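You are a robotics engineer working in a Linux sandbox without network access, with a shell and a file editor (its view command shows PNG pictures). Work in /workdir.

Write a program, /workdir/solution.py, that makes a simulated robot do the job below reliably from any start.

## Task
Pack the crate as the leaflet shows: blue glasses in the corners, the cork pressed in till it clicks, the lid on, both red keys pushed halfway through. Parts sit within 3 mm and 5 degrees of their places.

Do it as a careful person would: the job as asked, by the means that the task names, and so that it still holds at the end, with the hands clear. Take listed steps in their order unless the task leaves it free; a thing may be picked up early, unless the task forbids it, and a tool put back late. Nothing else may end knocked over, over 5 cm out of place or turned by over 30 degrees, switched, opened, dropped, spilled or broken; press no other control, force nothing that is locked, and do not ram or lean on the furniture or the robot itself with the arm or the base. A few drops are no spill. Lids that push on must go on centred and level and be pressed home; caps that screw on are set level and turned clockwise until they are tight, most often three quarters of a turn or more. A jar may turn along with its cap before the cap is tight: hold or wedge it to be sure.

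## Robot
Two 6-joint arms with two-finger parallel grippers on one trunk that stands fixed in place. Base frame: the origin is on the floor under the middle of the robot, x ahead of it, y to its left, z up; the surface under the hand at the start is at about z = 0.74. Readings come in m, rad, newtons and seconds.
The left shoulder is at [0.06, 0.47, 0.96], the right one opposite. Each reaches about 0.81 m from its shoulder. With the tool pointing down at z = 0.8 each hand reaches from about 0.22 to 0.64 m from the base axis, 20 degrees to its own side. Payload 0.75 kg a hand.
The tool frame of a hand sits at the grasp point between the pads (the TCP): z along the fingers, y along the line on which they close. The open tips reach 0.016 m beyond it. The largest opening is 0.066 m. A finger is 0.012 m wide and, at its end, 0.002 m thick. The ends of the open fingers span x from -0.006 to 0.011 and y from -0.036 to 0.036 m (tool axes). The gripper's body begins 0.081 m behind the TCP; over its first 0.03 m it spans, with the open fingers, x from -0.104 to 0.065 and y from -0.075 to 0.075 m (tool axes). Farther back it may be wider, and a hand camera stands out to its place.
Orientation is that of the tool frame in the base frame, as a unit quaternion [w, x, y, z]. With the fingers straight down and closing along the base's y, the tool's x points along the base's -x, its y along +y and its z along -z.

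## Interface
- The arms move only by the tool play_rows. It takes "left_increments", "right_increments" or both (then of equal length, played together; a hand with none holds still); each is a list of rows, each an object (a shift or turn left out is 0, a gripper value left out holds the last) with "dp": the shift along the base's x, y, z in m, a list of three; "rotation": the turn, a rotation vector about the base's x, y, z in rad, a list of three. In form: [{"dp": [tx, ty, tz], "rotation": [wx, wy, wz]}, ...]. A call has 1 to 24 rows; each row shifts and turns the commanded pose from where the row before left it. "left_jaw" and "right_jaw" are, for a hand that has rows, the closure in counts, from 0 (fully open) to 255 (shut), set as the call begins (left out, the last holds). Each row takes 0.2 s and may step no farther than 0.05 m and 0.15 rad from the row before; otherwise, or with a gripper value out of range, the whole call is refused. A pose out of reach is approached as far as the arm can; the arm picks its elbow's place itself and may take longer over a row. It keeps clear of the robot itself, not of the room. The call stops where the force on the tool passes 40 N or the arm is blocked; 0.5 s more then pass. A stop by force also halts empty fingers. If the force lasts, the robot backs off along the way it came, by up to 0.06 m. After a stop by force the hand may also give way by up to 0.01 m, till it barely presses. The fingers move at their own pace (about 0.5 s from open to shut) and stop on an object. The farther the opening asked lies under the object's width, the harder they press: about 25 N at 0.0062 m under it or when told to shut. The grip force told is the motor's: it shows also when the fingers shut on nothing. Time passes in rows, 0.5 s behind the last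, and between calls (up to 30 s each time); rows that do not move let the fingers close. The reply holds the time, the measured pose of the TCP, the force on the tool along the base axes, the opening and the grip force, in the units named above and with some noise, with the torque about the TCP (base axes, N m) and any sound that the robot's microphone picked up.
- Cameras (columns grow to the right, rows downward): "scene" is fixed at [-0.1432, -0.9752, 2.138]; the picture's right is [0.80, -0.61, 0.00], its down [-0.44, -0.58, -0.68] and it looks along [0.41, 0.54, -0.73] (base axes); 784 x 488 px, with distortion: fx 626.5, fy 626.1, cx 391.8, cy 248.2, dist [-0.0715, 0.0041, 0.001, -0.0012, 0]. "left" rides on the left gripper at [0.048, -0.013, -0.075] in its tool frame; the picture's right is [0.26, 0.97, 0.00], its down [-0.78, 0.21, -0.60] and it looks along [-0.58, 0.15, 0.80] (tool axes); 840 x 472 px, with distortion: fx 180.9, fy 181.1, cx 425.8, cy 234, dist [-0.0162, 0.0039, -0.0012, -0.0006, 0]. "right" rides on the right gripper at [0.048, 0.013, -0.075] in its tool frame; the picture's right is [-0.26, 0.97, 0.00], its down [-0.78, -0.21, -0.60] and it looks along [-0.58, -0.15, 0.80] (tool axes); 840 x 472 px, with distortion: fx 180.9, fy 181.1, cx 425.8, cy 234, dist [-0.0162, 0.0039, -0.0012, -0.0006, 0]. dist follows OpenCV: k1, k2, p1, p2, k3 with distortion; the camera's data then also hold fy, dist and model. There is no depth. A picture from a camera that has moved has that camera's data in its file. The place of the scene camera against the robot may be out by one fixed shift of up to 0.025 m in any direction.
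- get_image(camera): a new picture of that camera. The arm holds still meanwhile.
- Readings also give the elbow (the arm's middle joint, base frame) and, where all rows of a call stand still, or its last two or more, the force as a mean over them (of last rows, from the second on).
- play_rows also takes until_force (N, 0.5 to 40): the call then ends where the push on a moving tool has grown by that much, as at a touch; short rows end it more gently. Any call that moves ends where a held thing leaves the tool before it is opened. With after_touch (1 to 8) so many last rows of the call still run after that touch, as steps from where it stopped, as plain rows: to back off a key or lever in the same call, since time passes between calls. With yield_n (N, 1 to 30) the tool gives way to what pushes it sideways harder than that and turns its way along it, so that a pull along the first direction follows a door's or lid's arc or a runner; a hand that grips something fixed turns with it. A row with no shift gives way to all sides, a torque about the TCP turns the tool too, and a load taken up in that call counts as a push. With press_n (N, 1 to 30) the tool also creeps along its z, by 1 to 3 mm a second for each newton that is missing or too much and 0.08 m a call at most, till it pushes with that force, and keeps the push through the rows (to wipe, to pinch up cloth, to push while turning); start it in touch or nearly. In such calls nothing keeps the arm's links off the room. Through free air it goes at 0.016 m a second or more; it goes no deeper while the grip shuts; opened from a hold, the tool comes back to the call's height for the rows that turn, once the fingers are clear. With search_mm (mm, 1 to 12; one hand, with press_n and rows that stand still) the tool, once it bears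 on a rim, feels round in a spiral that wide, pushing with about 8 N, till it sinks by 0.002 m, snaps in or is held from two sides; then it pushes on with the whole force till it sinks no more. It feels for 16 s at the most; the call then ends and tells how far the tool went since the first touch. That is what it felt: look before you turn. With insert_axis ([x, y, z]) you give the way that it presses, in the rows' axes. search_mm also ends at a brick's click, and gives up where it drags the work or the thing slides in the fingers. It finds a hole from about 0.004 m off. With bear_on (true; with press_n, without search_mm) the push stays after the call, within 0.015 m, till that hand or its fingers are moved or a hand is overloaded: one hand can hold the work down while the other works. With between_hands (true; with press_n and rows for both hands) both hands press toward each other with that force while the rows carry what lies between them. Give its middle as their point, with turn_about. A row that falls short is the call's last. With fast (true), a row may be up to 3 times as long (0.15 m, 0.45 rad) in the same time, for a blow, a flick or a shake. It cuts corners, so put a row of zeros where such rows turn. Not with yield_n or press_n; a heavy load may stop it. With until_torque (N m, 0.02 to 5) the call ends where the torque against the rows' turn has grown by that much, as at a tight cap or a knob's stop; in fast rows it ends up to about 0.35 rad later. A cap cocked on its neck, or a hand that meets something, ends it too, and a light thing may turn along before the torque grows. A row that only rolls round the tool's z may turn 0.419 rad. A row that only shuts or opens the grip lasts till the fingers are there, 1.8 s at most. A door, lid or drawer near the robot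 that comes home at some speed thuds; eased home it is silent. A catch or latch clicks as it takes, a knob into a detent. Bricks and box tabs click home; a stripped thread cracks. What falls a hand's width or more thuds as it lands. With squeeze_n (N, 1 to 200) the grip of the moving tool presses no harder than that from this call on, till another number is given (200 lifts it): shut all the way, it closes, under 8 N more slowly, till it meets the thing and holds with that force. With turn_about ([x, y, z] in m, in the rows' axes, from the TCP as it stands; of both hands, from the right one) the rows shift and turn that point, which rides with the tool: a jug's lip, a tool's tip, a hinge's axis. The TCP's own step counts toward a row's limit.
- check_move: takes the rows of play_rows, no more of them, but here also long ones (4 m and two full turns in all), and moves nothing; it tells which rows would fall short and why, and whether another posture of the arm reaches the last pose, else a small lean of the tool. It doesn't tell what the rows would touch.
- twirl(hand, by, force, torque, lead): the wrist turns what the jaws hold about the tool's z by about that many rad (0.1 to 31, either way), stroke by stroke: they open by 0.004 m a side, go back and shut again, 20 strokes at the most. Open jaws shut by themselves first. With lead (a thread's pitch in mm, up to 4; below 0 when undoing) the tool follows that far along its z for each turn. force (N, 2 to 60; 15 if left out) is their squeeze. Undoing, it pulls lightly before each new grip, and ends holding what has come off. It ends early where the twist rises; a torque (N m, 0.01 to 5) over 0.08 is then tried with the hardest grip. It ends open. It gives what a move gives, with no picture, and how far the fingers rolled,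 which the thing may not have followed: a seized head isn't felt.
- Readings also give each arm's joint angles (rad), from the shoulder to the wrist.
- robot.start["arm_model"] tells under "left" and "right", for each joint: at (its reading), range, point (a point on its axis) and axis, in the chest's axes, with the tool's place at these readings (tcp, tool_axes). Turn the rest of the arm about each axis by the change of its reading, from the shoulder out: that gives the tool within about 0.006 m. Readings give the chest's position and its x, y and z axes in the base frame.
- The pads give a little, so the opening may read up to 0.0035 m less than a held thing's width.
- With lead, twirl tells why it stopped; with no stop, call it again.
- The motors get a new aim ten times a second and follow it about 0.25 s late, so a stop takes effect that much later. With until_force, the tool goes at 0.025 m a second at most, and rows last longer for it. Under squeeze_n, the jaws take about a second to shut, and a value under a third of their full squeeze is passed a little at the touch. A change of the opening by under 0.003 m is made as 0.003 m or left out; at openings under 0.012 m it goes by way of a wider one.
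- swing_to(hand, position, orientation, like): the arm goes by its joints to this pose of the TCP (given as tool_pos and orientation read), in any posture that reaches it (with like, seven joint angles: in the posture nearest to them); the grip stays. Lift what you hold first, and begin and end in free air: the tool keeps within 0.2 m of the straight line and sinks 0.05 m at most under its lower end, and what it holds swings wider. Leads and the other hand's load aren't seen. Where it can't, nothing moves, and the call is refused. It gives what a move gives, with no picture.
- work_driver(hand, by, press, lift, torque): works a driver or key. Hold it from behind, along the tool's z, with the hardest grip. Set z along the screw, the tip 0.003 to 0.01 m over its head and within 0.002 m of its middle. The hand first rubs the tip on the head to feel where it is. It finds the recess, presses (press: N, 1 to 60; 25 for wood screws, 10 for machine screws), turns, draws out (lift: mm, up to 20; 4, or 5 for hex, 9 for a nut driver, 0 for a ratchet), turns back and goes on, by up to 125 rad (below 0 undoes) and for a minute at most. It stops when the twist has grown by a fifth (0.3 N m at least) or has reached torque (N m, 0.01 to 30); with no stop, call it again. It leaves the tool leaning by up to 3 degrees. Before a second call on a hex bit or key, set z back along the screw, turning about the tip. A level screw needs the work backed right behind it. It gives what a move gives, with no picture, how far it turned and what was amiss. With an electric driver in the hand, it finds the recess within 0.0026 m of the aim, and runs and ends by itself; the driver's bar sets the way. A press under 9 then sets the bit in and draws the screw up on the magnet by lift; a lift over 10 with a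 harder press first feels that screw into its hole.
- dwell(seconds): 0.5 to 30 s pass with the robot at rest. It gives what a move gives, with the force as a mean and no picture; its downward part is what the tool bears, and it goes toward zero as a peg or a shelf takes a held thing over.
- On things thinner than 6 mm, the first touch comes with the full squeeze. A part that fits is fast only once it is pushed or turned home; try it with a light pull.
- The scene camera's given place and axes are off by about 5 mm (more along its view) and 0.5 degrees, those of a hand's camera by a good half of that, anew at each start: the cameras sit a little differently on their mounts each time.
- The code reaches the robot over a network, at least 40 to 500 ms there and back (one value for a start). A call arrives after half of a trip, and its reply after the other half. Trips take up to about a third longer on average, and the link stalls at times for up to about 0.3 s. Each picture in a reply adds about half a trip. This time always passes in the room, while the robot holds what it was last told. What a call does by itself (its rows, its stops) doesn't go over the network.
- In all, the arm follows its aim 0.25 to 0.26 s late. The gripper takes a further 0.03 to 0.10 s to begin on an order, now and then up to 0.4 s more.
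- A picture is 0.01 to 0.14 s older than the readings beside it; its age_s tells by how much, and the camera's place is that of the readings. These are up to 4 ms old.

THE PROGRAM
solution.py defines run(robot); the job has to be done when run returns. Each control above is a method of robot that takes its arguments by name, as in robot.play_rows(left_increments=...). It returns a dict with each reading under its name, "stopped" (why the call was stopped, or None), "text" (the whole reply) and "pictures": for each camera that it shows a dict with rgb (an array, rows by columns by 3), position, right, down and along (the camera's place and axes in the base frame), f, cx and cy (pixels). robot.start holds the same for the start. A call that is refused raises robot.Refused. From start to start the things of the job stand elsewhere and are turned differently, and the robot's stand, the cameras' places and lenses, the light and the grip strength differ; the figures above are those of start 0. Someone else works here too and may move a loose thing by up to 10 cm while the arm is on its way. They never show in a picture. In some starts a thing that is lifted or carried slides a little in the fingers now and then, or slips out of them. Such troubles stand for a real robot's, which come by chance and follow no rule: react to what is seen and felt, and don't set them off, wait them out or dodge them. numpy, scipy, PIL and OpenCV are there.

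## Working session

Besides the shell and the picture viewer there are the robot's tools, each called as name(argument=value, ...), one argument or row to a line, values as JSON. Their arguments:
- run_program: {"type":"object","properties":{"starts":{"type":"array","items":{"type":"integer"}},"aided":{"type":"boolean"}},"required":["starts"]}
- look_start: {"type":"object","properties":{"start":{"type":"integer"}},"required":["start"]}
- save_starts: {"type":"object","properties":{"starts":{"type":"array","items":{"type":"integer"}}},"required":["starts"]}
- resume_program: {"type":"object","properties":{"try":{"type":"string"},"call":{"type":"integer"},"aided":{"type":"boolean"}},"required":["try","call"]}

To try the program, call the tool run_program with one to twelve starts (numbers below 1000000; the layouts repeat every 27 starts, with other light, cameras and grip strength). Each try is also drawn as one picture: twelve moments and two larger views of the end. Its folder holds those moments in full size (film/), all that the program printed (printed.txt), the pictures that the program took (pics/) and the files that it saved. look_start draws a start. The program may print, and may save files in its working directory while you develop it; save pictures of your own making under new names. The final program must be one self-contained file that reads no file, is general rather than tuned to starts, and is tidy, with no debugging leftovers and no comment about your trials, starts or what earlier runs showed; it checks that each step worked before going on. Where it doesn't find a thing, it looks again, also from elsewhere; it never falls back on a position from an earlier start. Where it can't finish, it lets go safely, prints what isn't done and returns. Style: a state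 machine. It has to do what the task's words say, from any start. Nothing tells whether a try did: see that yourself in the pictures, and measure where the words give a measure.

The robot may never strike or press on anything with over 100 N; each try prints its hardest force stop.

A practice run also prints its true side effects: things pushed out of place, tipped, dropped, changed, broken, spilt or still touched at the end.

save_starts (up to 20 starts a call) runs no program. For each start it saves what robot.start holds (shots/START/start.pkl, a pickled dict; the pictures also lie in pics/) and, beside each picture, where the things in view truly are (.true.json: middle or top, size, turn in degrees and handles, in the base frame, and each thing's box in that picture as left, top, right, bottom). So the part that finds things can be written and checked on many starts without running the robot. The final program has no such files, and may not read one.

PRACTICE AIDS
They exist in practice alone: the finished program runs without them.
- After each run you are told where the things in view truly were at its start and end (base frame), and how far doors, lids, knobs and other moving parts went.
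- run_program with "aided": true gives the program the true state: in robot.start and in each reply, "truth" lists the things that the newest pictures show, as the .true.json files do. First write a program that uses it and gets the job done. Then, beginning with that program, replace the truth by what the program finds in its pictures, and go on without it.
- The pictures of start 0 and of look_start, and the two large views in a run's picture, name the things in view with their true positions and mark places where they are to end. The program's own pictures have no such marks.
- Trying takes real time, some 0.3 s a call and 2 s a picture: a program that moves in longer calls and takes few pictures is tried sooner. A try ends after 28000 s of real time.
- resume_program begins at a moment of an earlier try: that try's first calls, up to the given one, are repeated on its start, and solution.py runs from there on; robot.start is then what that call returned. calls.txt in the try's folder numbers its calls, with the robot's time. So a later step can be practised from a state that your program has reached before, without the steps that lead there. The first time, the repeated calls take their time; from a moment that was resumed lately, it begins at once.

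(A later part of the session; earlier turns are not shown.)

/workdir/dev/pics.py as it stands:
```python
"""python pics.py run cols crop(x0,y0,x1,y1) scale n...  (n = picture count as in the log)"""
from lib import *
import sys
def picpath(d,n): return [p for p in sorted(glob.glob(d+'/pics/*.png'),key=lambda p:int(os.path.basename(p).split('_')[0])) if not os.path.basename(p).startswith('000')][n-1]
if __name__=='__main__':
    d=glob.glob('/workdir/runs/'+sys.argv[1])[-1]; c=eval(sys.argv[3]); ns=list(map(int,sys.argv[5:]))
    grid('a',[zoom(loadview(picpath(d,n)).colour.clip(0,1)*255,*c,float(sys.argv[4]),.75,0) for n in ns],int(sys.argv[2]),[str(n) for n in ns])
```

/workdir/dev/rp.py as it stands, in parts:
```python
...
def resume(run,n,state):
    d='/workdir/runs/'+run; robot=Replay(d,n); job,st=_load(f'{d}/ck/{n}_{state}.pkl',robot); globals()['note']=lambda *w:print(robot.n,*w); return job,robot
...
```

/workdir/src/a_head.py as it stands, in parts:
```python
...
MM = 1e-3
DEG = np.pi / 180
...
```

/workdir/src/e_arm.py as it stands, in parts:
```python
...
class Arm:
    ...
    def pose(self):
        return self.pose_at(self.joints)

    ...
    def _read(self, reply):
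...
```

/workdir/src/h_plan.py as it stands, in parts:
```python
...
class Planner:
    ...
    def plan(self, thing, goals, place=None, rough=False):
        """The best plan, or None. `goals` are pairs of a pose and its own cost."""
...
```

```bash
cd /workdir/runs; head -n 62 014_start0/log.txt | cut -c1-190; echo ...; sed -n '/^ 545 138  951 take/,$p' 014_start0/log.txt | cut -c1-170 | head -40
```

```text
  10   4   18 crate left [80.1 80.0 60.9 60.9 45.5 34.3 38.0 33.2]
  10   4   18 sight 0.8 [-0.0 0.0 0.0] [-0.0 0.0 -0.0]
  12   5   23 sight 0.78 [-0.2 -0.0 -1.5] [-0.2 -0.0 0.2]
  14   6   28 sight 0.77 [0.7 0.0 -0.8] [-0.4 -0.2 0.0]
  16   7   32 sight 0.82 [0.1 0.0 0.2] [-0.1 -0.0 0.0]
  18   8   37 sight 0.81 [0.9 0.1 0.8] [0.2 0.1 0.0]
  27  12   55 crate right [81.8 81.7 71.2 71.0 48.8 44.1 31.3 26.7]
  27  12   55 sight 0.82 [0.0 -0.0 0.0] [-0.0 0.0 0.0]
  29  13   61 sight 0.8 [0.3 3.9 -0.4] [-0.1 0.2 0.1]
  31  14   67 sight 0.8 [-0.8 -0.2 -0.2] [0.1 0.2 -0.0]
  33  15   70 sight 0.8 [-2.2 -0.4 2.1] [0.5 0.1 0.0]
  35  16   76 sight 0.8 [0.2 2.3 1.8] [0.1 0.1 -0.0]
  38  17   86 sight 0.8 [0.2 0.2 -0.2] [0.1 -0.0 -0.0]
  38  17   86 refind rack [74.3 74.3 43.2 43.0 32.1] [527.7 328.8 739.1]
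  38  17   86 leaflet 0.74 [678.2 189.8 744.4]
  38  17   86 found lid 0.74 0.98 [730.2 -229.3 756.2] 0
  38  17   86 found blue glass 0.61 0.74 [535.6 -202.8 779.6] 0
  38  17   86 found blue glass 0.61 0.84 [546.4 -137.8 779.8] 0
  38  17   86 found blue glass 0.58 0.84 [525.5 -268.2 779.6] 0
  38  17   86 found blue glass 0.52 0.86 [514.7 -333.7 779.6] 1
  38  17   86 found orange glass 0.64 0.84 [470.8 -192.3 779.2] 0
  38  17   86 found orange glass 0.66 0.65 [481.5 -127.0 779.5] 0
  38  17   86 found orange glass 0.61 0.79 [448.7 -322.5 779.5] 1
  38  17   86 found orange glass 0.58 0.89 [459.9 -258.6 777.9] 0
  38  17   86 found flask 0.6 0.76 [434.3 404.3 777.7] 2
  38  17   86 found key 0.73 0.95 [603.1 101.1 747.4] 0
  38  17   86 found key 0.73 0.99 [471.2 276.5 758.1] 1
  38  17   86 found cork 0.7 0.96 [315.1 407.9 748.5] 6
  38  17   86 take crate left 0.0 [455.7 69.1 797.8] lean 0 stretch 0.512 to [310.0 0.0 740.0]
  41  18  106   track crate 0.77 tint 0.9 422 [0.4 0.1 1.4] [0.0 -0.2 -0.0]
  43  19  109   track crate 0.71 tint 0.92 808 [-0.4 -0.2 -0.6] [-0.3 0.0 -0.1]
  48  19  117   shut [0.5 0.2 1.1 0.2 -0.2 -0.1] opening 8.6
  54  20  130   track crate 0.8 tint 0.88 405 [1.7 0.2 1.5] [-0.1 -0.2 0.4]
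  56  21  133 sight 0.81 [0.3 -1.1 -1.3] [-0.1 -0.1 0.1]
  58  22  135 sight 0.8 [0.3 -0.3 -1.0] [-0.3 -0.2 0.0]
  61  23  145 sight 0.82 [0.2 1.0 1.3] [0.2 0.1 0.1]
  63  24  148 sight 0.81 [-0.2 0.1 0.2] [0.2 0.1 0.0]
  63  24  148 take divider with its slots up left 0.0 [516.1 328.9 769.0] lean 0 stretch 0.48 to [338.5 1.1 747.5]
  67  25  160   track rack 0.79 tint 0.75 618 [0.1 1.1 -2.5] [-0.1 -0.0 -0.2]
  69  26  162   track rack 0.78 tint 0.65 1335 [-0.2 -0.2 -0.2] [0.1 -0.0 -0.1]
  75  26  171   shut [-0.9 0.9 -0.7 -0.0 -1.0 0.3] opening 2.0
  80  26  187   watcher True [451.7 -114.9 886.5] [-0.4 0.5 -0.8]
  82  28  187   compare 79/94 81/325 85/72 81/311 [-1.1 -0.2 -0.5 -0.1 0.1 -0.1] [0.8 -0.3 0.8 -0.1 -0.3 -0.0] [0.2 0.4 -1.0 -0.2 0.2 0.2]
  85  30  190   compare 80/93 79/286 80/70 81/232 [0.4 -0.1 -0.3 0.1 0.1 -0.0] [-1.3 0.2 0.8 -0.1 -0.3 -0.0] [-0.7 0.3 -0.9 -0.2 0.2 0.2]
  88  30  195   brink [0.8 0.5 0.5 -0.2 0.6 -0.0] [1.2 -0.8 -0.4]
  89  30  197   short left 10 False [340.8 -3.6 832.7]
  91  32  197   compare 82/93 81/277 82/72 81/237 [0.1 -0.0 -0.1 0.3 0.6 -0.1] [-0.2 0.1 0.3 -0.1 -0.2 0.0] [-0.9 0.3 -1.2 -0.2 0.3 0.2]
  91  32  197   probe [2.2 -0.1 9.4 -0.0 0.4 0.0] [-1.0 2.0 12.4]
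  95  34  201   compare 80/93 80/282 83/70 80/242 [-0.2 0.1 0.1 -0.2 0.2 0.1] [-0.1 0.3 1.1 -0.1 -0.2 0.0] [-0.8 0.4 -0.8 -0.3 0.2 0.3]
 106  34  216   brink [-0.5 0.2 1.6 0.4 -0.7 0.2] [-1.3 0.3 -0.9]
 109  36  218   compare 80/92 80/274 82/70 80/235 [0.3 -0.1 -0.1 -0.1 0.1 -0.1] [-0.6 0.3 0.8 -0.2 -0.1 -0.0] [-1.0 0.3 -0.9 -0.2 0.3 0.2]
 109  36  218   probe [-0.2 1.4 -3.6 0.8 -0.8 -0.2] [1.4 -1.8 1.8]
 110  36  222   seated [1.0 -1.7 0.8 -0.2 0.1 -0.0] [0.0 -0.9 1.5] 2.0
 114  38  225   compare 81/86 79/276 70/52 80/242 [-0.1 0.5 -0.4 -0.1 -3.5 -0.3] [1.0 0.0 1.2 -0.1 -0.3 -0.1] [-1.0 0.7 -0.5 -0.2 0.2 0.3]
 114  38  225   check divider with its slots up True [-1.3 0.6 -1.6 -0.1 -3.2 -0.2]
 114  38  225   TRUE card divider [28.0 -2.0 29.0] yaw 0.0 tilt 0 crate [-4.9 7.7 0.5]
 114  38  225 take divider with its slots up left 0.0 [338.3 1.5 766.9] lean 3 stretch 0.544 to [339.6 0.9 747.5]
 120  39  238   track crate 0.81 tint 0.89 399 [0.5 -0.2 1.1] [-0.1 -0.4 0.1]
 122  40  240   track crate 0.74 tint 0.91 798 [-0.6 -0.1 -0.4] [-0.1 0.3 -0.1]
 127  40  248   shut [-0.5 -0.7 -0.7 -0.1 0.2 0.3] opening 2.2
 133  40  264   watcher True [448.2 -94.8 887.1] [-0.6 0.3 -0.8]
 135  42  264   compare 81/95 80/333 84/93 80/327 [-2.2 -0.2 -1.6 -0.0 1.0 0.0] [1.1 -0.7 0.2 0.0 -0.0 -0.1] [0.9 1.8 -0.9 -0.2 0.1 0.1]
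...
 545 138  951 take orange glass right 0.0 [448.7 -322.5 779.5] lean 1 stretch 0.427 to [260.7 -2.6 747.5]
 549 139  959   track orange glass 0.76 tint 0.4 122 [1.3 0.6 -0.5] [0.2 -0.0 -0.0]
 549 139  959 trouble: the orange glass is not where it was
 556 141  970   track orange glass 0.74 tint 0.37 236 [1.5 0.7 1.2] [-0.1 -0.7 0.0]
 556 141  970 trouble: no orange glass is in sight
 576 149 1010   track crate 0.74 tint 0.84 1175 [-0.8 2.1 1.1] [-0.1 0.0 0.1]
 576 149 1010   track rack 0.74 tint 1.0 1294 [1.1 0.8 0.5] [0.0 0.2 -0.0]
 576 149 1010   track key 0.78 0.66 tint 0.96 112 [-0.8 0.6 -1.9] [-1.0 0.7 -0.0]
 576 149 1010   track key 0.73 0.68 tint 0.97 111 [1.4 1.2 -0.2] [2.0 -0.1 0.9]
 576 149 1010 trouble: no orange glass is in sight
 596 157 1054   track crate 0.78 tint 0.87 929 [-0.3 0.0 -0.5] [0.1 -0.1 0.0]
 596 157 1054   track rack 0.75 tint 1.0 1160 [-0.3 -0.1 3.0] [0.7 -0.4 0.4]
 596 157 1054   track lid 0.72 tint 0.98 504 [-0.6 1.3 -0.1] [0.2 0.1 0.3]
 596 157 1054   track key 0.76 0.63 tint 0.97 116 [-0.4 0.5 1.4] [-0.3 -0.4 0.5]
 596 157 1054   track key 0.74 0.71 tint 0.95 71 [-0.8 0.2 -1.7] [-1.4 0.3 0.1]
 596 157 1054 trouble: no orange glass is in sight
 616 165 1097   track crate 0.76 tint 0.92 1157 [0.3 -0.5 0.4] [-0.3 0.1 0.0]
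 616 165 1097   track rack 0.8 tint 0.99 1383 [0.1 -0.8 -0.8] [0.2 0.5 -0.2]
 616 165 1097   track lid 0.77 tint 0.98 456 [-0.3 0.8 2.3] [0.2 -0.2 0.1]
 616 165 1097   track key 0.77 0.61 tint 0.98 104 [0.7 -0.7 0.8] [0.8 0.2 -0.5]
 616 165 1097   track key 0.66 0.57 tint 0.98 102 [-0.3 -0.8 1.0] [-0.2 -0.6 -0.2]
 616 165 1097 trouble: no orange glass is in sight
 636 173 1142   track crate 0.79 tint 0.87 1253 [-0.1 0.4 -0.5] [0.3 -0.1 -0.0]
 636 173 1142   track rack 0.79 tint 0.99 1095 [0.5 1.1 -1.3] [-0.3 -0.6 -0.1]
 636 173 1142   track lid 0.73 tint 0.98 467 [0.6 1.1 -1.0] [-0.5 0.1 -0.2]
 636 173 1142   track key 0.77 0.65 tint 0.97 123 [-1.0 1.1 1.2] [-0.4 -0.3 0.3]
 636 173 1142   track key 0.72 0.67 tint 0.85 110 [0.5 1.0 -0.3] [0.1 1.7 -0.2]
 636 173 1142 trouble: no orange glass is in sight
 637 173 1149 not done: the orange glass is not in its place
 637 173 1149 not done: the lid is not in its place
 637 173 1149 not done: the key is not in its place
 637 173 1149 not done: the key is not in its place
 637 173 1149 END cpu 66.604695418
```

```bash
cd /workdir/runs; sed -n '/^  88  27/,/^ 191  55  401 take/p' 014_start13/log.txt | cut -c1-190; echo; sed -n '/^ 350  97  723   pressed/,$p' 014_start13/log.txt | cut -c1-190 | head -22; echo;  sed -n '/^ 780 182 1364 take/,$p' 014_start10/log.txt | cut -c1-170 | head -24
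```

```text
  88  27  220 sight 0.75 [-0.1 -0.2 0.2] [0.1 -0.0 -0.0]
  88  27  220 take divider with its slots up left 0.0 [573.8 257.4 769.0] lean 0 stretch 0.556 to [337.8 0.3 747.5]
  92  28  233   track rack 0.79 tint 0.87 633 [1.2 -0.6 0.9] [0.2 -0.2 -0.3]
  94  29  236   track rack 0.79 tint 0.87 1343 [0.0 0.1 -0.1] [-0.1 -0.0 -0.0]
  98  29  243   shut [-0.3 0.7 -0.9 -0.3 -0.3 0.1] opening 1.8
 103  29  261   watcher True [414.0 -175.6 888.6] [-0.6 0.0 -0.8]
 105  31  261   compare 85/89 79/313 0/0 74/305 [-0.3 -0.5 -1.9 -0.2 -0.1 -0.1] [0.2 0.2 -0.3 0.2 -0.2 -0.0] [2.9 0.5 -2.0 -0.3 0.2 0.2]
 108  33  266   compare 83/91 80/257 79/78 74/239 [-0.3 0.2 1.6 0.1 -0.1 0.0] [0.2 -0.2 0.1 0.2 -0.3 0.1] [3.2 0.5 -1.6 -0.2 0.2 0.3]
 112  33  273   brink [-0.0 -0.2 -3.4 0.3 0.3 -0.1] [-1.4 3.8 -1.3]
 115  35  275   compare 86/90 59/257 78/74 74/232 [0.3 -0.3 -1.8 -0.0 -0.2 0.2] [-0.8 -0.3 2.5 -0.1 0.7 -0.0] [2.5 0.5 0.4 -0.4 1.0 0.2]
 115  35  275   probe [1.6 -0.8 4.9 -0.2 -0.8 -0.2] [0.1 -1.3 1.6]
 119  37  279   compare 83/90 79/260 75/78 77/228 [-0.2 0.2 1.5 0.0 0.2 -0.2] [1.2 0.0 -0.1 0.2 -0.3 -0.0] [3.1 0.5 -1.9 -0.2 0.1 0.2]
 130  37  297   brink [0.1 -1.6 3.6 -0.9 0.8 -0.4] [0.9 -1.3 1.0]
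 131  37  300   short left 18 False [336.8 1.2 805.8]
 133  39  300   compare 84/90 78/251 70/58 74/231 [0.0 0.0 0.3 -0.0 0.4 -0.3] [-2.7 5.5 0.1 0.2 -0.3 0.1] [3.0 0.6 -1.4 -0.2 0.2 0.3]
 133  39  300   probe [-0.3 1.1 -17.3 1.5 1.6 -0.1] [1.2 -1.6 1.6]
 134  39  304   seated [-0.4 -1.3 0.2 0.0 -0.1 0.1] [3.2 -5.4 -1.1] 1.8
 138  41  307   compare 83/128 77/264 73/61 74/240 [-0.6 -0.3 -0.2 0.4 -0.1 -0.0] [-0.4 0.1 -0.4 0.3 -0.2 -0.0] [2.8 0.8 -2.0 -0.1 0.3 0.3]
 138  41  307   check divider with its slots up True [-0.3 -0.5 0.1 0.2 0.1 -0.0]
 138  41  307   TRUE card divider [27.0 0.0 29.0] yaw 0.0 tilt 0 crate [2.5 -0.7 0.5]
 138  41  307 take divider with its slots up left 0.7 [608.9 256.3 770.0] lean 10 stretch 0.575 to [281.0 6.1 747.5]
 144  42  326   track rack 0.81 tint 0.92 660 [-0.0 -0.4 -0.3] [-0.2 0.0 -0.1]
 146  43  329   track rack 0.79 tint 0.89 1349 [0.2 0.3 0.3] [0.2 -0.1 0.0]
 152  43  340   shut [-0.2 0.0 0.2 -0.3 0.4 -0.0] opening 1.8
 157  43  356   watcher True [184.0 -151.8 887.4] [0.6 -0.2 -0.8]
 159  45  356   compare 85/91 78/405 77/41 69/308 [-1.1 -0.2 0.0 -0.0 0.0 -0.1] [-0.4 -0.6 -0.4 0.2 0.1 -0.0] [-0.1 2.9 -0.1 0.5 -0.3 -0.0]
 162  47  361   compare 82/90 79/377 71/82 70/178 [0.2 0.0 0.7 0.1 0.2 0.1] [0.6 -0.3 -0.3 0.3 -0.2 0.1] [0.2 2.7 0.5 0.6 -0.6 0.1]
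 165  47  367   brink [0.3 0.7 0.5 0.3 0.0 -0.0] [0.0 1.8 0.2]
 168  49  369   compare 83/90 78/374 74/83 69/200 [-0.1 -0.0 -0.3 -0.0 -0.6 -0.1] [-0.5 -0.4 -0.2 0.3 -0.3 0.0] [0.1 2.7 0.2 0.5 -0.6 0.1]
 168  49  369   probe [2.0 -1.7 7.2 -1.0 -0.3 0.1] [-1.3 3.3 5.3]
 172  51  373   compare 83/92 78/376 72/82 70/181 [-0.1 -0.0 -0.5 -0.1 -0.0 -0.0] [-0.3 -0.3 -0.5 0.3 -0.3 -0.0] [-0.2 2.5 0.3 0.5 -0.7 0.0]
 183  51  391   brink [-0.0 -0.8 0.7 -0.5 -0.5 -0.3] [-0.4 1.0 1.4]
 184  51  394   short left 14 False [278.9 8.3 810.9]
 186  53  394   compare 84/91 78/351 78/65 68/201 [0.2 -0.0 0.4 -0.0 0.1 -0.0] [-1.9 4.4 -0.5 0.3 -0.3 -0.3] [-0.0 2.7 -0.1 0.6 -0.6 0.0]
 186  53  394   probe [-0.4 1.3 -14.0 1.1 0.2 -0.2] [1.3 -0.8 1.1]
 187  53  397   seated [-0.4 0.0 1.3 -0.0 0.4 0.1] [-0.2 -0.1 1.5] 1.8
 191  55  401   compare 83/85 78/434 82/51 67/220 [-0.2 0.9 -1.1 0.3 0.0 -0.1] [-0.5 -0.1 -0.4 0.3 -0.3 -0.1] [0.1 2.9 -0.1 0.5 -0.6 0.1]
 191  55  401   check divider with its slots up True [0.2 0.8 -0.6 -0.0 0.3 0.0]
 191  55  401   TRUE card divider [-27.0 1.0 29.0] yaw 0.0 tilt 0 crate [2.7 -1.2 0.1]
 191  55  401 take divider with its slots down left 7.9 [643.1 255.6 770.1] lean 30 stretch 0.591 to [306.8 -16.7 747.5]

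 350  97  723   pressed 9 [-0.9 1.3 1.9 0.8 0.2 -0.3] [-1.7 3.7 0.9] snap
 350  97  723   seated [-1.1 1.9 2.0 0.8 0.2 -0.3] [-1.7 3.7 0.9] 24.0
 354  99  727   compare 82/86 80/819 76/58 58/269 [-0.1 -0.1 0.4 0.4 0.9 0.0] [-0.3 -0.0 -0.8 0.1 -0.2 -0.1] [0.3 1.9 0.3 0.1 -0.5 -0.1]
 354  99  727   check corked flask True [-0.0 1.8 1.2 0.3 1.1 -0.0]
 354  99  727   TRUE green flask [0.0 2.0 37.0] yaw 42.0 tilt 0 crate [3.3 -1.1 -0.1]
 354  99  727 take corked flask left 0.0 [307.3 11.7 783.3] lean 1 stretch 0.529 to [307.3 9.9 747.5]
 360 100  745   track corked flask 0.82 tint 0.41 83 [-1.1 -1.6 0.0] [-0.7 -1.1 0.0]
 360 100  745 trouble: the corked flask is not where it was
 372 104  775   track crate 0.72 tint 0.98 2480 [-1.8 -0.4 -0.1] [-0.0 -0.1 -0.1]
 372 104  775   track orange glass 0.53 tint 0.95 168 [5.0 -3.3 -2.1] [-0.4 0.3 0.0]
 372 104  775   track orange glass 0.53 tint 0.83 205 [4.7 -3.3 -0.9] [0.2 -0.3 -0.0]
 372 104  775   track key 0.76 0.58 tint 0.99 74 [-0.7 -0.5 -0.8] [-0.1 0.0 -0.2]
 372 104  775   track corked flask 0.77 tint 0.38 342 [0.2 0.2 0.4] [-0.1 -0.4 0.0]
 372 104  775 trouble: no corked flask is in sight
 392 112  822   track crate 0.7 tint 0.91 1441 [-0.1 -0.4 -0.1] [0.1 -0.0 -0.1]
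 392 112  822   track rack 0.71 tint 0.96 1455 [1.8 0.2 -2.6] [0.6 -0.2 0.4]
 392 112  822   track lid 0.77 tint 0.98 447 [1.6 -0.2 -1.0] [-0.2 -0.2 -0.1]
 392 112  822   track blue glass 0.6 tint 0.87 316 [0.1 0.3 -0.3] [0.0 0.6 -0.0]
 392 112  822   track blue glass 0.6 tint 0.9 336 [0.9 -0.0 -0.3] [0.1 0.1 -0.0]
 392 112  822   track blue glass 0.73 tint 0.75 208 [-0.2 0.6 -0.4] [0.4 0.9 -0.0]
 392 112  822   track blue glass 0.58 tint 0.84 290 [0.9 0.9 -0.3] [0.7 -0.0 0.0]
 392 112  822   track orange glass 0.58 tint 0.83 286 [-4.7 3.8 2.9] [0.3 -0.3 -0.0]

 780 182 1364 take orange glass right 0.2 [259.0 -0.1 782.0] lean 1 stretch 0.514 to [257.0 -0.4 747.5]
 786 183 1379   track orange glass 0.66 tint 0.4 100 [-0.6 1.6 -0.6] [0.2 0.4 0.0]
 786 183 1379 trouble: the orange glass is not where it was
 791 183 1394   short left 11 True [293.4 -34.4 953.4]
 800 187 1413   track crate 0.73 tint 0.89 2036 [0.1 0.1 0.6] [0.1 -0.2 -0.0]
 800 187 1413   track blue glass 0.63 tint 0.59 305 [-0.8 0.3 1.8] [-0.3 -0.3 0.0]
 800 187 1413   track orange glass 0.65 tint 0.38 385 [-0.9 -2.0 1.6] [-1.4 0.5 0.0]
 800 187 1413   track orange glass 0.67 tint 0.58 472 [-0.7 -0.6 0.5] [-0.6 0.8 0.0]
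 800 187 1413 take orange glass right 0.3 [258.7 -0.3 782.9] lean 1 stretch 0.516 to [257.0 -0.2 747.9]
 803 188 1419   track orange glass 0.64 tint 0.4 100 [-0.2 1.6 -1.0] [0.5 0.2 0.0]
 803 188 1419 trouble: the orange glass is not where it was
 807 188 1431   short left 11 True [585.3 393.9 953.8]
 824 196 1461   track crate 0.74 tint 0.94 1103 [-0.3 0.0 -0.9] [-0.3 0.4 0.1]
 824 196 1461   track rack 0.76 tint 0.99 1364 [0.8 1.3 -1.3] [0.2 -0.0 0.2]
 824 196 1461   track blue glass 0.68 tint 0.64 193 [0.1 -0.9 1.2] [-0.2 -0.0 0.0]
 824 196 1461   track orange glass 0.68 tint 0.53 249 [-0.5 0.2 -0.5] [-0.1 0.2 0.0]
 824 196 1461   track key 0.75 0.61 tint 0.98 114 [-0.6 -0.4 -0.0] [-0.1 -0.3 -0.0]
 824 196 1461   track key 0.63 0.73 tint 0.97 112 [-1.0 0.3 -1.1] [-1.7 1.4 -0.5]
 824 196 1461 take orange glass right 0.3 [258.3 0.1 781.9] lean 0 stretch 0.518 to [256.8 -0.3 747.4]
 827 197 1471   track orange glass 0.66 tint 0.42 100 [0.3 1.1 -0.4] [0.4 -0.1 -0.0]
 827 197 1471 trouble: the orange glass is not where it was
 848 205 1513   track crate 0.74 tint 0.92 968 [0.4 0.2 0.6] [0.1 -0.3 0.1]
 848 205 1513   track rack 0.74 tint 0.99 1303 [-0.0 -0.1 0.1] [0.1 -0.2 0.1]
 848 205 1513   track lid 0.73 tint 1.0 469 [-0.3 0.8 0.4] [0.5 0.2 0.2]
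```

```bash
cd /workdir/runs; grep -v "sight\|found\|compare\|track\|watcher\|shut" 014_start10/log.txt | cut -c1-150 | head -n 105; cd ../dev; python pics.py 014_start2 2 0,0,840,472 0.8 73 74 92 93
```

```text
  10   4   17 crate left [79.7 79.5 48.0 48.0 37.4 37.3 32.1 29.8]
  27  12   55 crate right [79.7 79.6 69.6 69.3 49.9 45.0 32.7 30.1]
  38  17   85 refind rack [69.4 69.3 39.4 39.2 33.2] [572.9 202.7 739.8]
  38  17   85 leaflet 0.81 [745.5 77.6 744.1]
  38  17   85 take crate right 0.1 [516.2 -56.4 797.8] lean 0 stretch 0.561 to [310.0 0.0 740.0]
  65  24  160 take divider with its slots up left 0.2 [561.3 202.5 769.0] lean 10 stretch 0.552 to [339.1 -0.7 747.5]
  88  30  201   brink [0.6 0.3 -0.1 -0.3 0.6 0.0] [-0.9 1.4 -0.2]
  91  32  203   probe [0.3 0.4 1.4 -0.1 0.5 -0.0] [0.7 0.7 1.1]
  92  32  206   seated [0.1 -0.9 -0.1 -0.3 0.1 -0.2] [1.3 -0.2 3.1] 1.9
  96  34  210   check divider with its slots up True [0.2 -0.6 -0.3 0.1 0.0 -0.1]
  96  34  210   TRUE card divider [28.0 -1.0 29.0] yaw 0.0 tilt 0 crate [0.6 -0.0 -0.1]
  96  34  210 take divider with its slots up left 1.2 [595.6 202.6 768.3] lean 10 stretch 0.583 to [284.1 -1.0 747.5]
 122  40  257   brink [0.3 0.2 0.6 -0.4 0.5 0.2] [0.3 -0.9 0.9]
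 125  42  259   probe [0.1 -0.1 1.3 -0.3 0.3 -0.1] [0.3 -1.1 0.6]
 126  42  262   seated [-0.5 -1.2 1.1 -0.3 -0.1 -0.1] [0.6 -1.1 0.9] 1.9
 130  44  266   check divider with its slots up True [-0.3 -0.6 -0.3 0.1 0.7 -0.2]
 130  44  266   TRUE card divider [-28.0 -1.0 29.0] yaw 0.0 tilt 0 crate [-0.0 -0.5 0.0]
 130  44  266 take divider with its slots down left 7.7 [630.3 203.1 768.1] lean 30 stretch 0.589 to [312.0 -29.0 747.5]
 156  50  315   brink [0.6 0.3 0.5 -0.1 0.3 0.1] [0.7 -1.4 1.1]
 159  52  317   probe [0.1 0.2 1.2 -0.4 0.2 -0.1] [-0.8 -1.4 1.4]
 160  52  320   seated [-0.5 0.6 0.4 0.3 0.1 0.2] [-0.4 4.6 2.2] 1.9
 164  54  324   check divider with its slots down True [-0.4 0.3 -0.4 -0.1 0.1 -0.0]
 164  54  324   TRUE card divider [0.0 -27.0 29.0] yaw -90.0 tilt 180 crate [-0.2 -0.2 0.0]
 164  54  324 take rack left 0.0 [573.7 202.7 750.5] lean 10 stretch 0.552 to [554.2 212.9 739.1]
 182  57  360 take rack left 0.0 [554.4 212.7 751.3] lean 0 stretch 0.548 to [534.9 222.8 740.0]
 198  60  386 take divider with its slots down left 6.8 [623.7 224.0 769.0] lean 30 stretch 0.579 to [310.8 27.3 747.5]
 223  66  430   brink [0.5 0.6 -0.2 0.2 0.7 0.1] [0.0 0.0 1.3]
 226  68  432   probe [0.3 0.2 1.5 -0.1 0.6 0.1] [0.0 -1.7 1.4]
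 227  68  436   seated [0.1 -1.1 0.0 -0.1 0.3 0.2] [0.1 0.4 2.4] 1.9
 231  70  439   check divider with its slots down True [-0.5 -0.5 0.0 0.2 0.2 0.1]
 231  70  439   TRUE card divider [0.0 27.0 29.0] yaw -90.0 tilt 180 crate [-0.3 -0.1 -0.1]
 231  70  439 take flask left 0.1 [431.4 313.4 776.3] lean 1 stretch 0.406 to [310.7 -0.1 747.5]
 257  76  489   brink [0.7 0.6 -0.2 0.1 0.1 -0.4] [0.6 0.2 -0.3]
 258  76  491   probe [0.4 -0.6 1.8 -0.1 0.2 -0.3] [-0.1 0.2 0.6]
 265  78  499   seated [-0.2 -0.2 0.5 -0.4 0.5 -0.0] [-0.8 3.9 2.8] 22.6
 269  80  503   check flask True [0.7 -1.5 0.1 -2.4 1.0 -0.0]
 269  80  503   TRUE green flask [1.0 -1.0 37.0] yaw -6.0 tilt 0 crate [0.7 -0.8 0.1]
 269  80  503 take cork left 1.2 [387.2 246.8 749.6] lean 1 stretch 0.404 to [311.7 -0.8 796.7]
 292  86  546   brink [-0.3 -0.4 0.4 0.0 1.3 0.1] [-0.3 -1.2 1.3]
 293  86  548   probe [0.2 -1.1 5.6 -0.3 1.2 0.1] [-0.2 -0.7 10.4]
 307  88  564   brink [-0.5 0.5 0.1 -0.3 -0.2 0.0] [-1.8 2.0 0.9]
 308  88  566   probe [-0.9 1.3 -0.5 0.2 0.1 -0.0] [-1.9 3.3 13.3]
 308  88  566   seated [-1.0 1.5 1.9 0.2 0.1 -0.0] [-1.9 3.3 13.3] 23.7
 312  90  571   check corked flask True [0.1 -1.1 1.1 -0.5 -0.4 -0.0]
 312  90  571   TRUE green flask [1.0 -1.0 37.0] yaw -6.0 tilt 0 crate [0.9 -0.2 0.0]
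 312  90  571 take blue glass right 0.4 [588.8 -231.9 777.3] lean 20 stretch 0.549 to [366.9 54.9 747.5]
 332  94  610   seated [-0.2 0.3 -0.4 -0.7 0.2 0.5] [-2.8 -5.6 2.5] 40.3
 335  95  614   check blue glass True [0.5 1.2 -1.1 -0.6 0.4 -0.0]
 335  95  614   TRUE blue cordial glass [56.0 56.0 43.0] yaw -75.0 tilt 0 crate [0.3 -0.2 -0.1]
 335  95  614 take blue glass right 0.0 [588.8 -298.3 777.2] lean 10 stretch 0.534 to [256.4 54.9 747.5]
 359  99  652   seated [-0.6 0.2 0.3 -0.3 0.1 -0.2] [-2.4 -3.4 0.4] 40.0
 362 100  656   check blue glass True [0.4 0.4 0.2 0.1 0.2 -0.0]
 362 100  656   TRUE blue cordial glass [-54.0 55.0 43.0] yaw -1.0 tilt 0 crate [0.1 -0.5 -0.0]
 362 100  656 take blue glass right 0.0 [588.9 -364.1 778.1] lean 0 stretch 0.55 to [366.1 -55.5 747.5]
 382 104  691   seated [0.4 -0.8 -0.5 0.3 -0.2 0.1] [-0.3 -1.2 5.4] 39.6
 385 105  696   check blue glass True [1.7 -0.8 -0.9 0.9 -2.2 0.0]
 385 105  696   TRUE blue cordial glass [56.0 -56.0 43.0] yaw 0.0 tilt 0 crate [0.3 -0.7 0.2]
 385 105  696 take blue glass right 0.0 [588.4 -430.2 779.0] lean 1 stretch 0.543 to [256.4 -55.8 747.5]
 408 109  734   seated [0.1 0.2 -0.1 -0.9 0.0 0.2] [-1.9 -2.6 -0.2] 40.3
 411 110  738   check blue glass True [1.6 1.6 -0.3 1.1 -0.1 -0.0]
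 411 110  738   TRUE blue cordial glass [-53.0 -54.0 43.0] yaw -90.0 tilt 0 crate [1.4 0.3 0.1]
 411 110  738 take blue glass left 0.0 [259.0 -53.2 782.2] lean 9 stretch 0.537 to [257.4 -54.8 747.5]
 442 114  787   seated [-0.2 0.7 0.8 0.3 0.9 0.1] [-1.1 1.0 3.5] 40.3
 445 115  792   check blue glass True [0.7 0.5 0.3 0.5 0.7 0.0]
 445 115  792   TRUE blue cordial glass [-52.0 -57.0 54.0] yaw -90.0 tilt 1 crate [1.2 -0.8 -0.0]
 445 115  792 take orange glass right 2.4 [521.9 -231.0 777.8] lean 20 stretch 0.497 to [312.2 54.2 747.5]
 466 119  830   seated [0.2 -0.4 0.3 -0.3 -0.1 0.1] [-3.5 -5.3 0.3] 38.9
 469 120  835   check orange glass True [1.2 1.0 -0.4 -0.3 -0.1 0.0]
 469 120  835   TRUE orange cordial glass [1.0 56.0 43.0] yaw 45.0 tilt 0 crate [-0.0 0.5 -0.1]
 469 120  835 take orange glass right 0.0 [523.2 -298.3 778.3] lean 10 stretch 0.482 to [366.0 0.3 747.5]
 492 124  871   seated [-0.2 -0.9 -0.5 -0.0 0.4 -0.1] [1.2 0.2 3.9] 40.3
 495 125  876   check orange glass True [1.3 -0.7 -0.7 -0.3 0.2 0.0]
 495 125  876   TRUE orange cordial glass [57.0 0.0 43.0] yaw 15.0 tilt 0 crate [0.9 0.3 0.1]
 495 125  876 take orange glass right 3.3 [523.4 -364.5 778.8] lean 21 stretch 0.464 to [311.9 -54.7 747.5]
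 516 129  913   seated [-0.4 0.6 0.4 -0.2 0.4 0.3] [-2.2 -3.8 1.2] 38.5
 519 130  918   check orange glass True [-0.4 0.8 0.1 0.4 0.4 -0.0]
 519 130  918   TRUE orange cordial glass [0.0 -55.0 43.0] yaw 11.0 tilt 0 crate [-0.3 -0.0 -0.1]
 519 130  918 take orange glass right 0.0 [522.1 -430.5 778.2] lean 1 stretch 0.48 to [255.7 0.1 747.5]
 541 134  955   seated [0.3 0.0 -0.0 0.4 0.5 0.2] [-0.1 -0.2 9.0] 40.3
 544 135  960   check orange glass True [1.5 0.4 -0.6 1.2 0.3 0.0]
 544 135  960   TRUE card divider [-27.0 0.0 29.0] yaw 0.0 tilt 0 crate [0.7 0.1 0.0]
 550 137  973   check blue glass True [0.6 0.6 -0.8 -0.6 0.9 -0.0]
 550 137  973   check blue glass True [0.6 0.2 -0.5 -0.6 -0.0 -0.0]
 550 137  973   check blue glass True [0.6 1.1 -0.6 1.2 0.5 0.0]
 550 137  973   check blue glass True [1.8 -1.3 -0.4 -0.2 -2.7 -0.0]
 550 137  973   check orange glass True [1.4 2.0 -0.6 1.4 -0.3 0.0]
 550 137  973   check orange glass True [0.6 -0.3 -0.7 0.2 1.4 0.0]
 550 137  973   check orange glass True [1.6 -0.3 -1.9 -0.2 1.6 -0.0]
 550 137  973   check orange glass True [-0.7 1.2 -0.4 1.3 0.7 -0.0]
 550 137  973   check corked flask True [0.0 -1.0 1.1 0.1 0.3 -0.0]
 550 137  973 take orange glass left 0.2 [368.3 -0.2 780.6] lean 11 stretch 0.554 to [366.7 0.0 747.5]
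 555 139  984 trouble: the orange glass is not where it was
 568 143 1010 take orange glass left 0.0 [368.1 -0.5 782.4] lean 11 stretch 0.55 to [366.7 0.1 747.6]
 571 143 1022   short left 9 True [368.7 -7.4 894.5]
 574 144 1026   short left 11 True [369.8 -5.6 857.4]
 584 145 1041   short left 11 True [372.5 -9.2 955.7]
 587 146 1045   short left 10 True [367.5 -7.6 905.5]
 595 147 1056   seated [-0.4 -0.1 -0.4 -1.0 0.3 0.1] [0.8 -1.2 0.6] 40.0
 598 148 1060   check orange glass True [0.5 -0.2 -0.9 0.4 0.1 0.0]
 598 148 1060   TRUE orange cordial glass [56.0 -1.0 43.0] yaw 45.0 tilt 0 crate [0.8 -0.3 -0.0]
 598 148 1060 take orange glass right 4.4 [312.9 57.2 782.2] lean 21 stretch 0.564 to [311.8 54.7 747.5]
 623 152 1106   seated [0.2 -0.1 0.8 -0.4 0.9 0.1] [1.4 0.1 4.5] 38.5
 626 153 1111   check orange glass True [1.7 0.7 -0.1 -0.6 0.5 -0.0]
 626 153 1111   TRUE orange cordial glass [2.0 56.0 43.0] yaw -46.0 tilt 0 crate [0.3 0.3 0.1]
 626 153 1111 take blue glass right 0.9 [366.9 -55.7 782.5] lean 10 stretch 0.491 to [366.3 -54.7 747.5]
```

View /workdir/v/a.png

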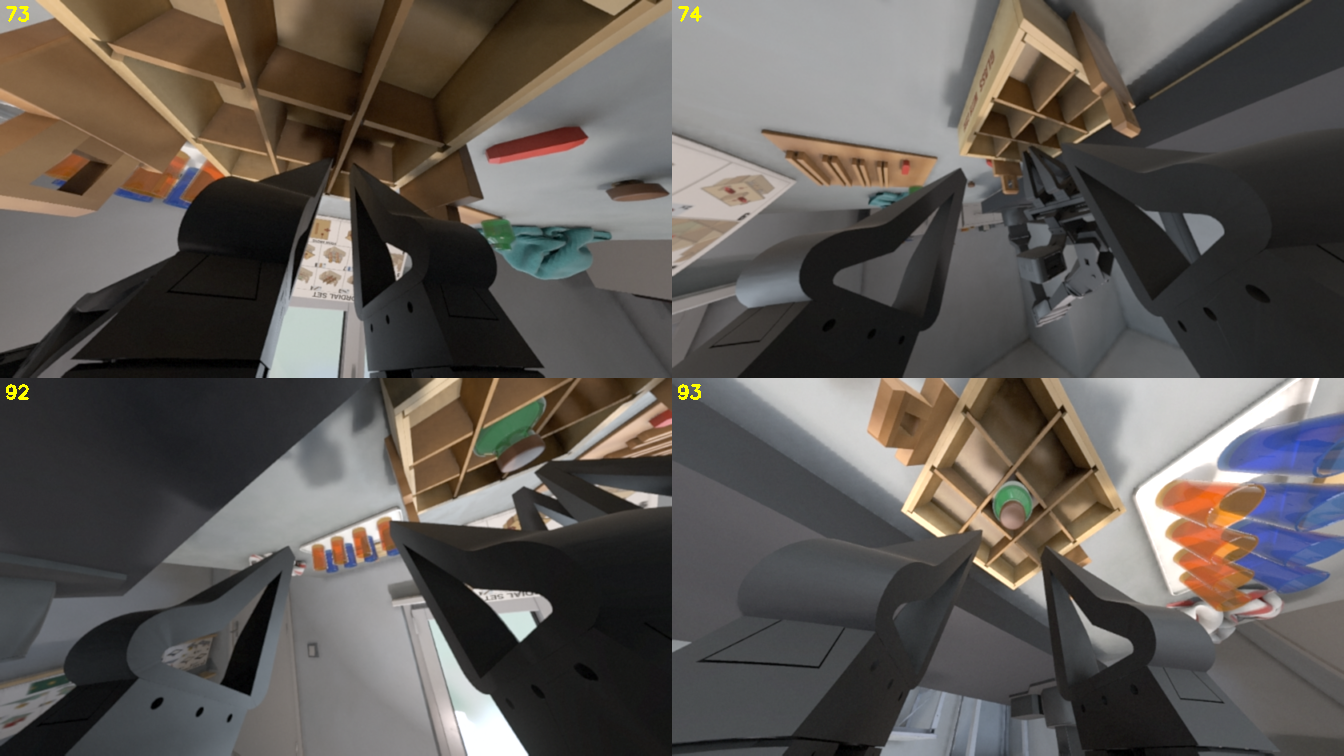

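```bash
cd /workdir/dev; cat spy.py; cat > q1.py <<'E'
"""python q1.py run ck-number state first last hand: poses and forces per call"""
from rp import *
import sys
run,n,state,a,b=sys.argv[1],int(sys.argv[2]),sys.argv[3],int(sys.argv[4]),int(sys.argv[5])
job,robot=resume(run,n,state); arm=job.plan.arm; L=robot.L
np.set_printoptions(precision=1,suppress=True,linewidth=200,formatter={'float':lambda x:'%5.1f'%x})
j0=None
for i in range(a,b+1):
    nm,k,r=L[i-robot.off]
    if nm!='play_rows' or arm.hand+'_increments' not in k: print(i,nm,k if nm=='get_image' else ''); continue
    rows=k[arm.hand+'_increments']; arm._read(r); j0=arm.joints if j0 is None else j0
    print(i,len(rows),'cmd',np.sum([x['dp'] for x in rows],0)/MM,np.sum([x['rotation'] for x in rows],0)/DEG,'thing',job.plan.thing.pose[:3,3]/MM,'dj',(arm.joints-j0)/MM,'F',arm.force)
E
python q1.py 014_start13 105 enter 106 134; python q1.py 014_start13 159 enter 160 187
```

```text
import pickle,numpy as np
class Spy:
    """wraps robot, logs every call to spy.pkl (without pictures)"""
    def __init__(s,robot):
        s.r=robot; s.start=robot.start; s.Refused=robot.Refused; s.f=open('spy.pkl','wb'); s.last=robot.start; s.n=0; s.pics=0; s.truth=None
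        s.put('start',{},robot.start)
    def put(s,name,k,r):
        pickle.dump((name,k,{a:b for a,b in r.items() if a!='pictures'}),s.f); s.f.flush()
    def note(s,tag,**k): s.put('note',{'tag':tag},k)
    def __getattr__(s,name):
        f=getattr(s.r,name)
        def call(**k):
            r=f(**k); s.n+=1; s.pics+=name=='get_image'; s.put(name,k,r)
            if name!='get_image': s.last=r
            elif r.get('truth'): s.truth=r['truth']
            return r
        return call
def readspy(d):
    out=[]
    with open(d+'/spy.pkl','rb') as f:
        while True:
            try: out.append(pickle.load(f))
            except Exception: return out
106 11 cmd [  0.3   2.2 -107.8] [  2.8   1.7  -0.4] thing [337.4  -0.3 797.9] dj [  0.0   0.0   0.0   0.0   0.0   0.0] F [  0.8  -0.5   1.0]
107 get_image {'camera': 'left'}
108 get_image {'camera': 'right'}
109 3 cmd [  0.3   0.2  -1.8] [  0.1  -0.1   0.0] thing [336.4   1.7 791.0] dj [ -0.2   5.6  13.4   0.9 -12.9  -1.0] F [  1.2  -1.5   1.2]
110 3 cmd [  1.0  -0.3   0.0] [ -0.1  -0.3   0.0] thing [337.2   2.6 790.9] dj [  0.2   5.5  13.9   5.1 -11.9  -1.0] F [ -2.1   3.6   0.0]
111 3 cmd [  0.6  -0.8   0.0] [ -0.2  -0.2   0.0] thing [338.0   1.5 790.8] dj [  0.5   5.8  13.6   5.2 -17.3 -10.0] F [  1.0  -1.1   0.8]
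112 3 cmd [  0.2  -0.3   0.0] [ -0.1  -0.0  -0.3] thing [338.4   0.8 791.9] dj [  0.3   5.9   9.6   5.1 -15.4   0.0] F [ -1.4   3.8  -1.3]
113 4 cmd [ -0.2   0.4  -8.9] [  0.2   0.1  -0.0] thing [338.6  -1.3 788.9] dj [  0.5   8.1  15.3   1.1 -32.7   0.0] F [  0.1  -1.3   1.6]
114 get_image {'camera': 'left'}
115 get_image {'camera': 'right'}
116 5 cmd [  2.8  -6.0  36.3] [ -2.1  -1.5  -0.1] thing [339.4  -0.2 796.7] dj [ -0.2   4.2  -4.0   7.9  -1.6   0.0] F [ -0.6   0.3  -2.2]
117 2 cmd [  0.3   2.8   4.9] [ -0.2   1.1   0.4] thing [337.6   0.1 802.5] dj [  3.7  -5.7  -5.3  -7.1  11.5   2.0] F [  1.0  -1.8  -1.3]
118 get_image {'camera': 'left'}
119 get_image {'camera': 'right'}
120 3 cmd [  0.1  -0.4  -2.5] [ -0.1  -0.0  -0.2] thing [338.3   0.4 804.2] dj [  5.1  -7.9  -6.8  -7.3  14.6   6.0] F [  1.1  -3.5   0.4]
121 3 cmd [  0.1   0.1  -2.5] [  0.1  -0.0  -0.0] thing [339.4  -1.4 804.5] dj [  5.2  -8.1  -7.6  -7.3   7.0  11.0] F [  1.1  -1.8  -1.4]
122 3 cmd [ -0.4   1.0  -2.5] [  0.3   0.1   0.1] thing [338.5  -0.7 802.2] dj [  6.1  -8.7   1.4 -11.3   0.2   9.0] F [ -0.8   0.5  -1.4]
123 3 cmd [  0.0   0.6  -2.5] [  0.2   0.0   0.0] thing [339.4   0.5 802.6] dj [  6.6  -9.4   1.5  -6.1   2.7  -1.0] F [  2.4  -5.5   0.3]
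124 3 cmd [ -0.5   0.1  -2.5] [  0.1   0.1  -0.3] thing [338.9  -0.1 802.6] dj [  6.5 -10.6   3.7  -9.2  -0.6   7.0] F [  2.8  -4.3  -0.4]
125 3 cmd [ -0.2   0.4  -2.5] [  0.1   0.1  -0.0] thing [339.5  -0.1 802.4] dj [  6.5 -10.6   4.4  -7.1  -2.8   2.0] F [  2.4  -3.6   0.8]
126 3 cmd [ -0.5   0.4  -2.5] [  0.1   0.2  -0.2] thing [339.4  -0.1 802.3] dj [  6.4 -10.5   4.5  -7.2  -2.8   7.0] F [  0.4  -0.8  -0.1]
127 3 cmd [ -0.5   0.4  -2.5] [  0.1   0.1  -0.0] thing [339.4  -0.0 802.2] dj [  6.5 -10.4   4.7  -7.2  -2.6  11.0] F [ -1.8   3.1  -0.3]
128 3 cmd [ -0.5   0.4  -2.5] [  0.1   0.1   0.1] thing [339.4   0.1 802.2] dj [  6.6 -10.5   4.9  -7.1  -2.4   9.0] F [ -0.8   0.3   0.4]
129 3 cmd [ -0.5   0.3  -2.5] [  0.1   0.1   0.0] thing [338.1  -0.2 799.3] dj [  6.8  -9.7  13.2 -13.0 -12.4   7.0] F [ -0.5  -0.9   0.5]
130 3 cmd [  0.1   0.5  -2.5] [  0.1  -0.0  -0.1] thing [338.6  -0.8 798.5] dj [  6.9  -8.9  14.5 -13.0 -17.6  16.0] F [  0.9  -1.3   1.0]
131 9 cmd [ -3.3   5.6 -33.5] [  1.9   1.1  -0.1] thing [335.4   6.5 766.7] dj [  7.6  36.4  39.4 -10.8 -52.8  16.0] F [  1.2  -1.6   1.6]
132 get_image {'camera': 'left'}
133 get_image {'camera': 'right'}
134 7 cmd [  0.5  -6.9   4.0] [ -3.3  -2.8  -0.2] thing [335.5   5.0 749.6] dj [ -0.1  34.8 103.1   5.0 -150.4   0.0] F [  3.2  -5.4  -1.1]
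160 10 cmd [ -2.4   0.2 -99.0] [  2.1   1.4  -0.9] thing [280.1   5.1 802.5] dj [  0.0   0.0   0.0   0.0   0.0   0.0] F [  0.1  -1.6   1.0]
161 get_image {'camera': 'left'}
162 get_image {'camera': 'right'}
163 3 cmd [  0.4  -0.3  -2.4] [ -0.1  -0.1   0.2] thing [279.8   5.4 798.2] dj [  0.1   4.4   8.4  -2.0 -14.9  -1.0] F [  0.9  -0.7   0.9]
164 3 cmd [  0.7   0.1  -2.5] [  0.0  -0.2   0.1] thing [280.2   6.2 795.4] dj [  0.3   9.0   9.8   1.1 -17.7  -1.0] F [ -1.2   0.0   2.0]
165 3 cmd [  0.5  -0.4  -0.7] [ -0.1  -0.1   0.1] thing [281.6   6.2 794.3] dj [  0.1  11.7   9.1   8.0 -21.5  -8.0] F [  0.0   1.8   0.2]
166 5 cmd [ -0.4   0.6 -12.1] [  0.2   0.1  -0.1] thing [282.7   3.4 789.5] dj [ -0.0  17.7  18.4   5.0 -53.0  -7.0] F [ -1.3   3.3   5.3]
167 get_image {'camera': 'left'}
168 get_image {'camera': 'right'}
169 5 cmd [  2.8  -5.7  35.8] [ -1.8  -0.9   0.1] thing [281.1   4.8 797.3] dj [ -0.6  11.7  -2.5   5.1  -7.2  -7.0] F [ -0.3   0.3  -2.1]
170 2 cmd [ -0.5   2.5   1.5] [  0.5  -0.3   0.1] thing [281.9   7.3 799.2] dj [ -0.6   7.8  -3.5  15.1   4.1 -12.0] F [  0.8  -0.6  -1.8]
171 get_image {'camera': 'left'}
172 get_image {'camera': 'right'}
173 3 cmd [ -0.5  -1.0  -2.3] [ -0.3   0.2   0.0] thing [281.6   4.5 800.6] dj [ -4.3   5.4  -3.2  17.2  -4.9 -22.0] F [  2.5  -2.6  -1.2]
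174 3 cmd [ -0.2   0.6  -2.6] [  0.2   0.1  -0.2] thing [281.3   4.1 800.9] dj [ -4.1   5.0  -3.4  14.3  -4.9 -17.0] F [  0.6  -0.7  -0.8]
175 3 cmd [ -0.1   0.8  -2.7] [  0.3   0.0  -0.1] thing [281.3   3.9 801.1] dj [ -4.3   4.4  -2.9  14.2  -6.3 -15.0] F [  2.2  -2.3  -0.8]
176 3 cmd [ -0.1   0.9  -2.7] [  0.3   0.0  -0.0] thing [281.7   4.1 801.1] dj [ -3.8   4.4  -2.9  15.4  -6.3 -22.0] F [  0.0  -0.8  -1.2]
177 3 cmd [ -0.3   0.8  -2.7] [  0.3   0.1  -0.2] thing [281.3   4.9 800.2] dj [ -4.0   3.5   1.9  15.3  -9.2 -12.0] F [  0.9  -0.2  -1.6]
178 3 cmd [ -0.1   0.4  -2.6] [  0.1   0.0   0.1] thing [281.4   6.2 798.0] dj [ -4.3   3.7   9.4  19.2 -16.6 -14.0] F [  1.9  -1.9   0.6]
179 3 cmd [ -0.2  -0.2  -2.5] [ -0.1   0.1   0.1] thing [281.8   5.3 798.1] dj [ -4.5   3.6   9.7  19.2 -21.4 -14.0] F [  0.3   0.0  -0.8]
180 3 cmd [ -0.4   0.3  -2.6] [  0.1   0.1   0.1] thing [281.8   5.3 797.9] dj [ -4.5   3.5  10.8  19.1 -23.3 -17.0] F [  0.7   1.4   0.3]
181 3 cmd [ -0.4   0.3  -2.6] [  0.1   0.1  -0.0] thing [281.3   4.7 797.6] dj [ -4.4   4.7  10.1  15.2 -24.2 -17.0] F [  0.1   1.4   1.2]
182 3 cmd [ -0.1   0.6  -2.6] [  0.2   0.0  -0.1] thing [280.8   4.7 796.0] dj [ -4.2   7.5  11.0  12.2 -26.5 -14.0] F [ -0.2   0.4   0.7]
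183 3 cmd [  0.1   0.6  -2.4] [  0.2  -0.0  -0.1] thing [281.0   5.1 793.6] dj [ -4.5  10.1  15.5  14.1 -34.0  -8.0] F [ -0.4   1.0   1.4]
184 8 cmd [ -2.9   4.8 -26.0] [  1.5   0.9  -0.3] thing [278.7  11.0 768.3] dj [ -3.4  53.5  29.0  11.9 -62.2   0.0] F [  1.3  -0.8   1.1]
185 get_image {'camera': 'left'}
186 get_image {'camera': 'right'}
187 6 cmd [  2.4   0.5 -20.2] [ -1.1   0.0   0.3] thing [279.0  10.6 748.7] dj [  2.1  82.1  54.5  -9.0 -129.7  18.0] F [ -0.2  -0.1   1.5]
```

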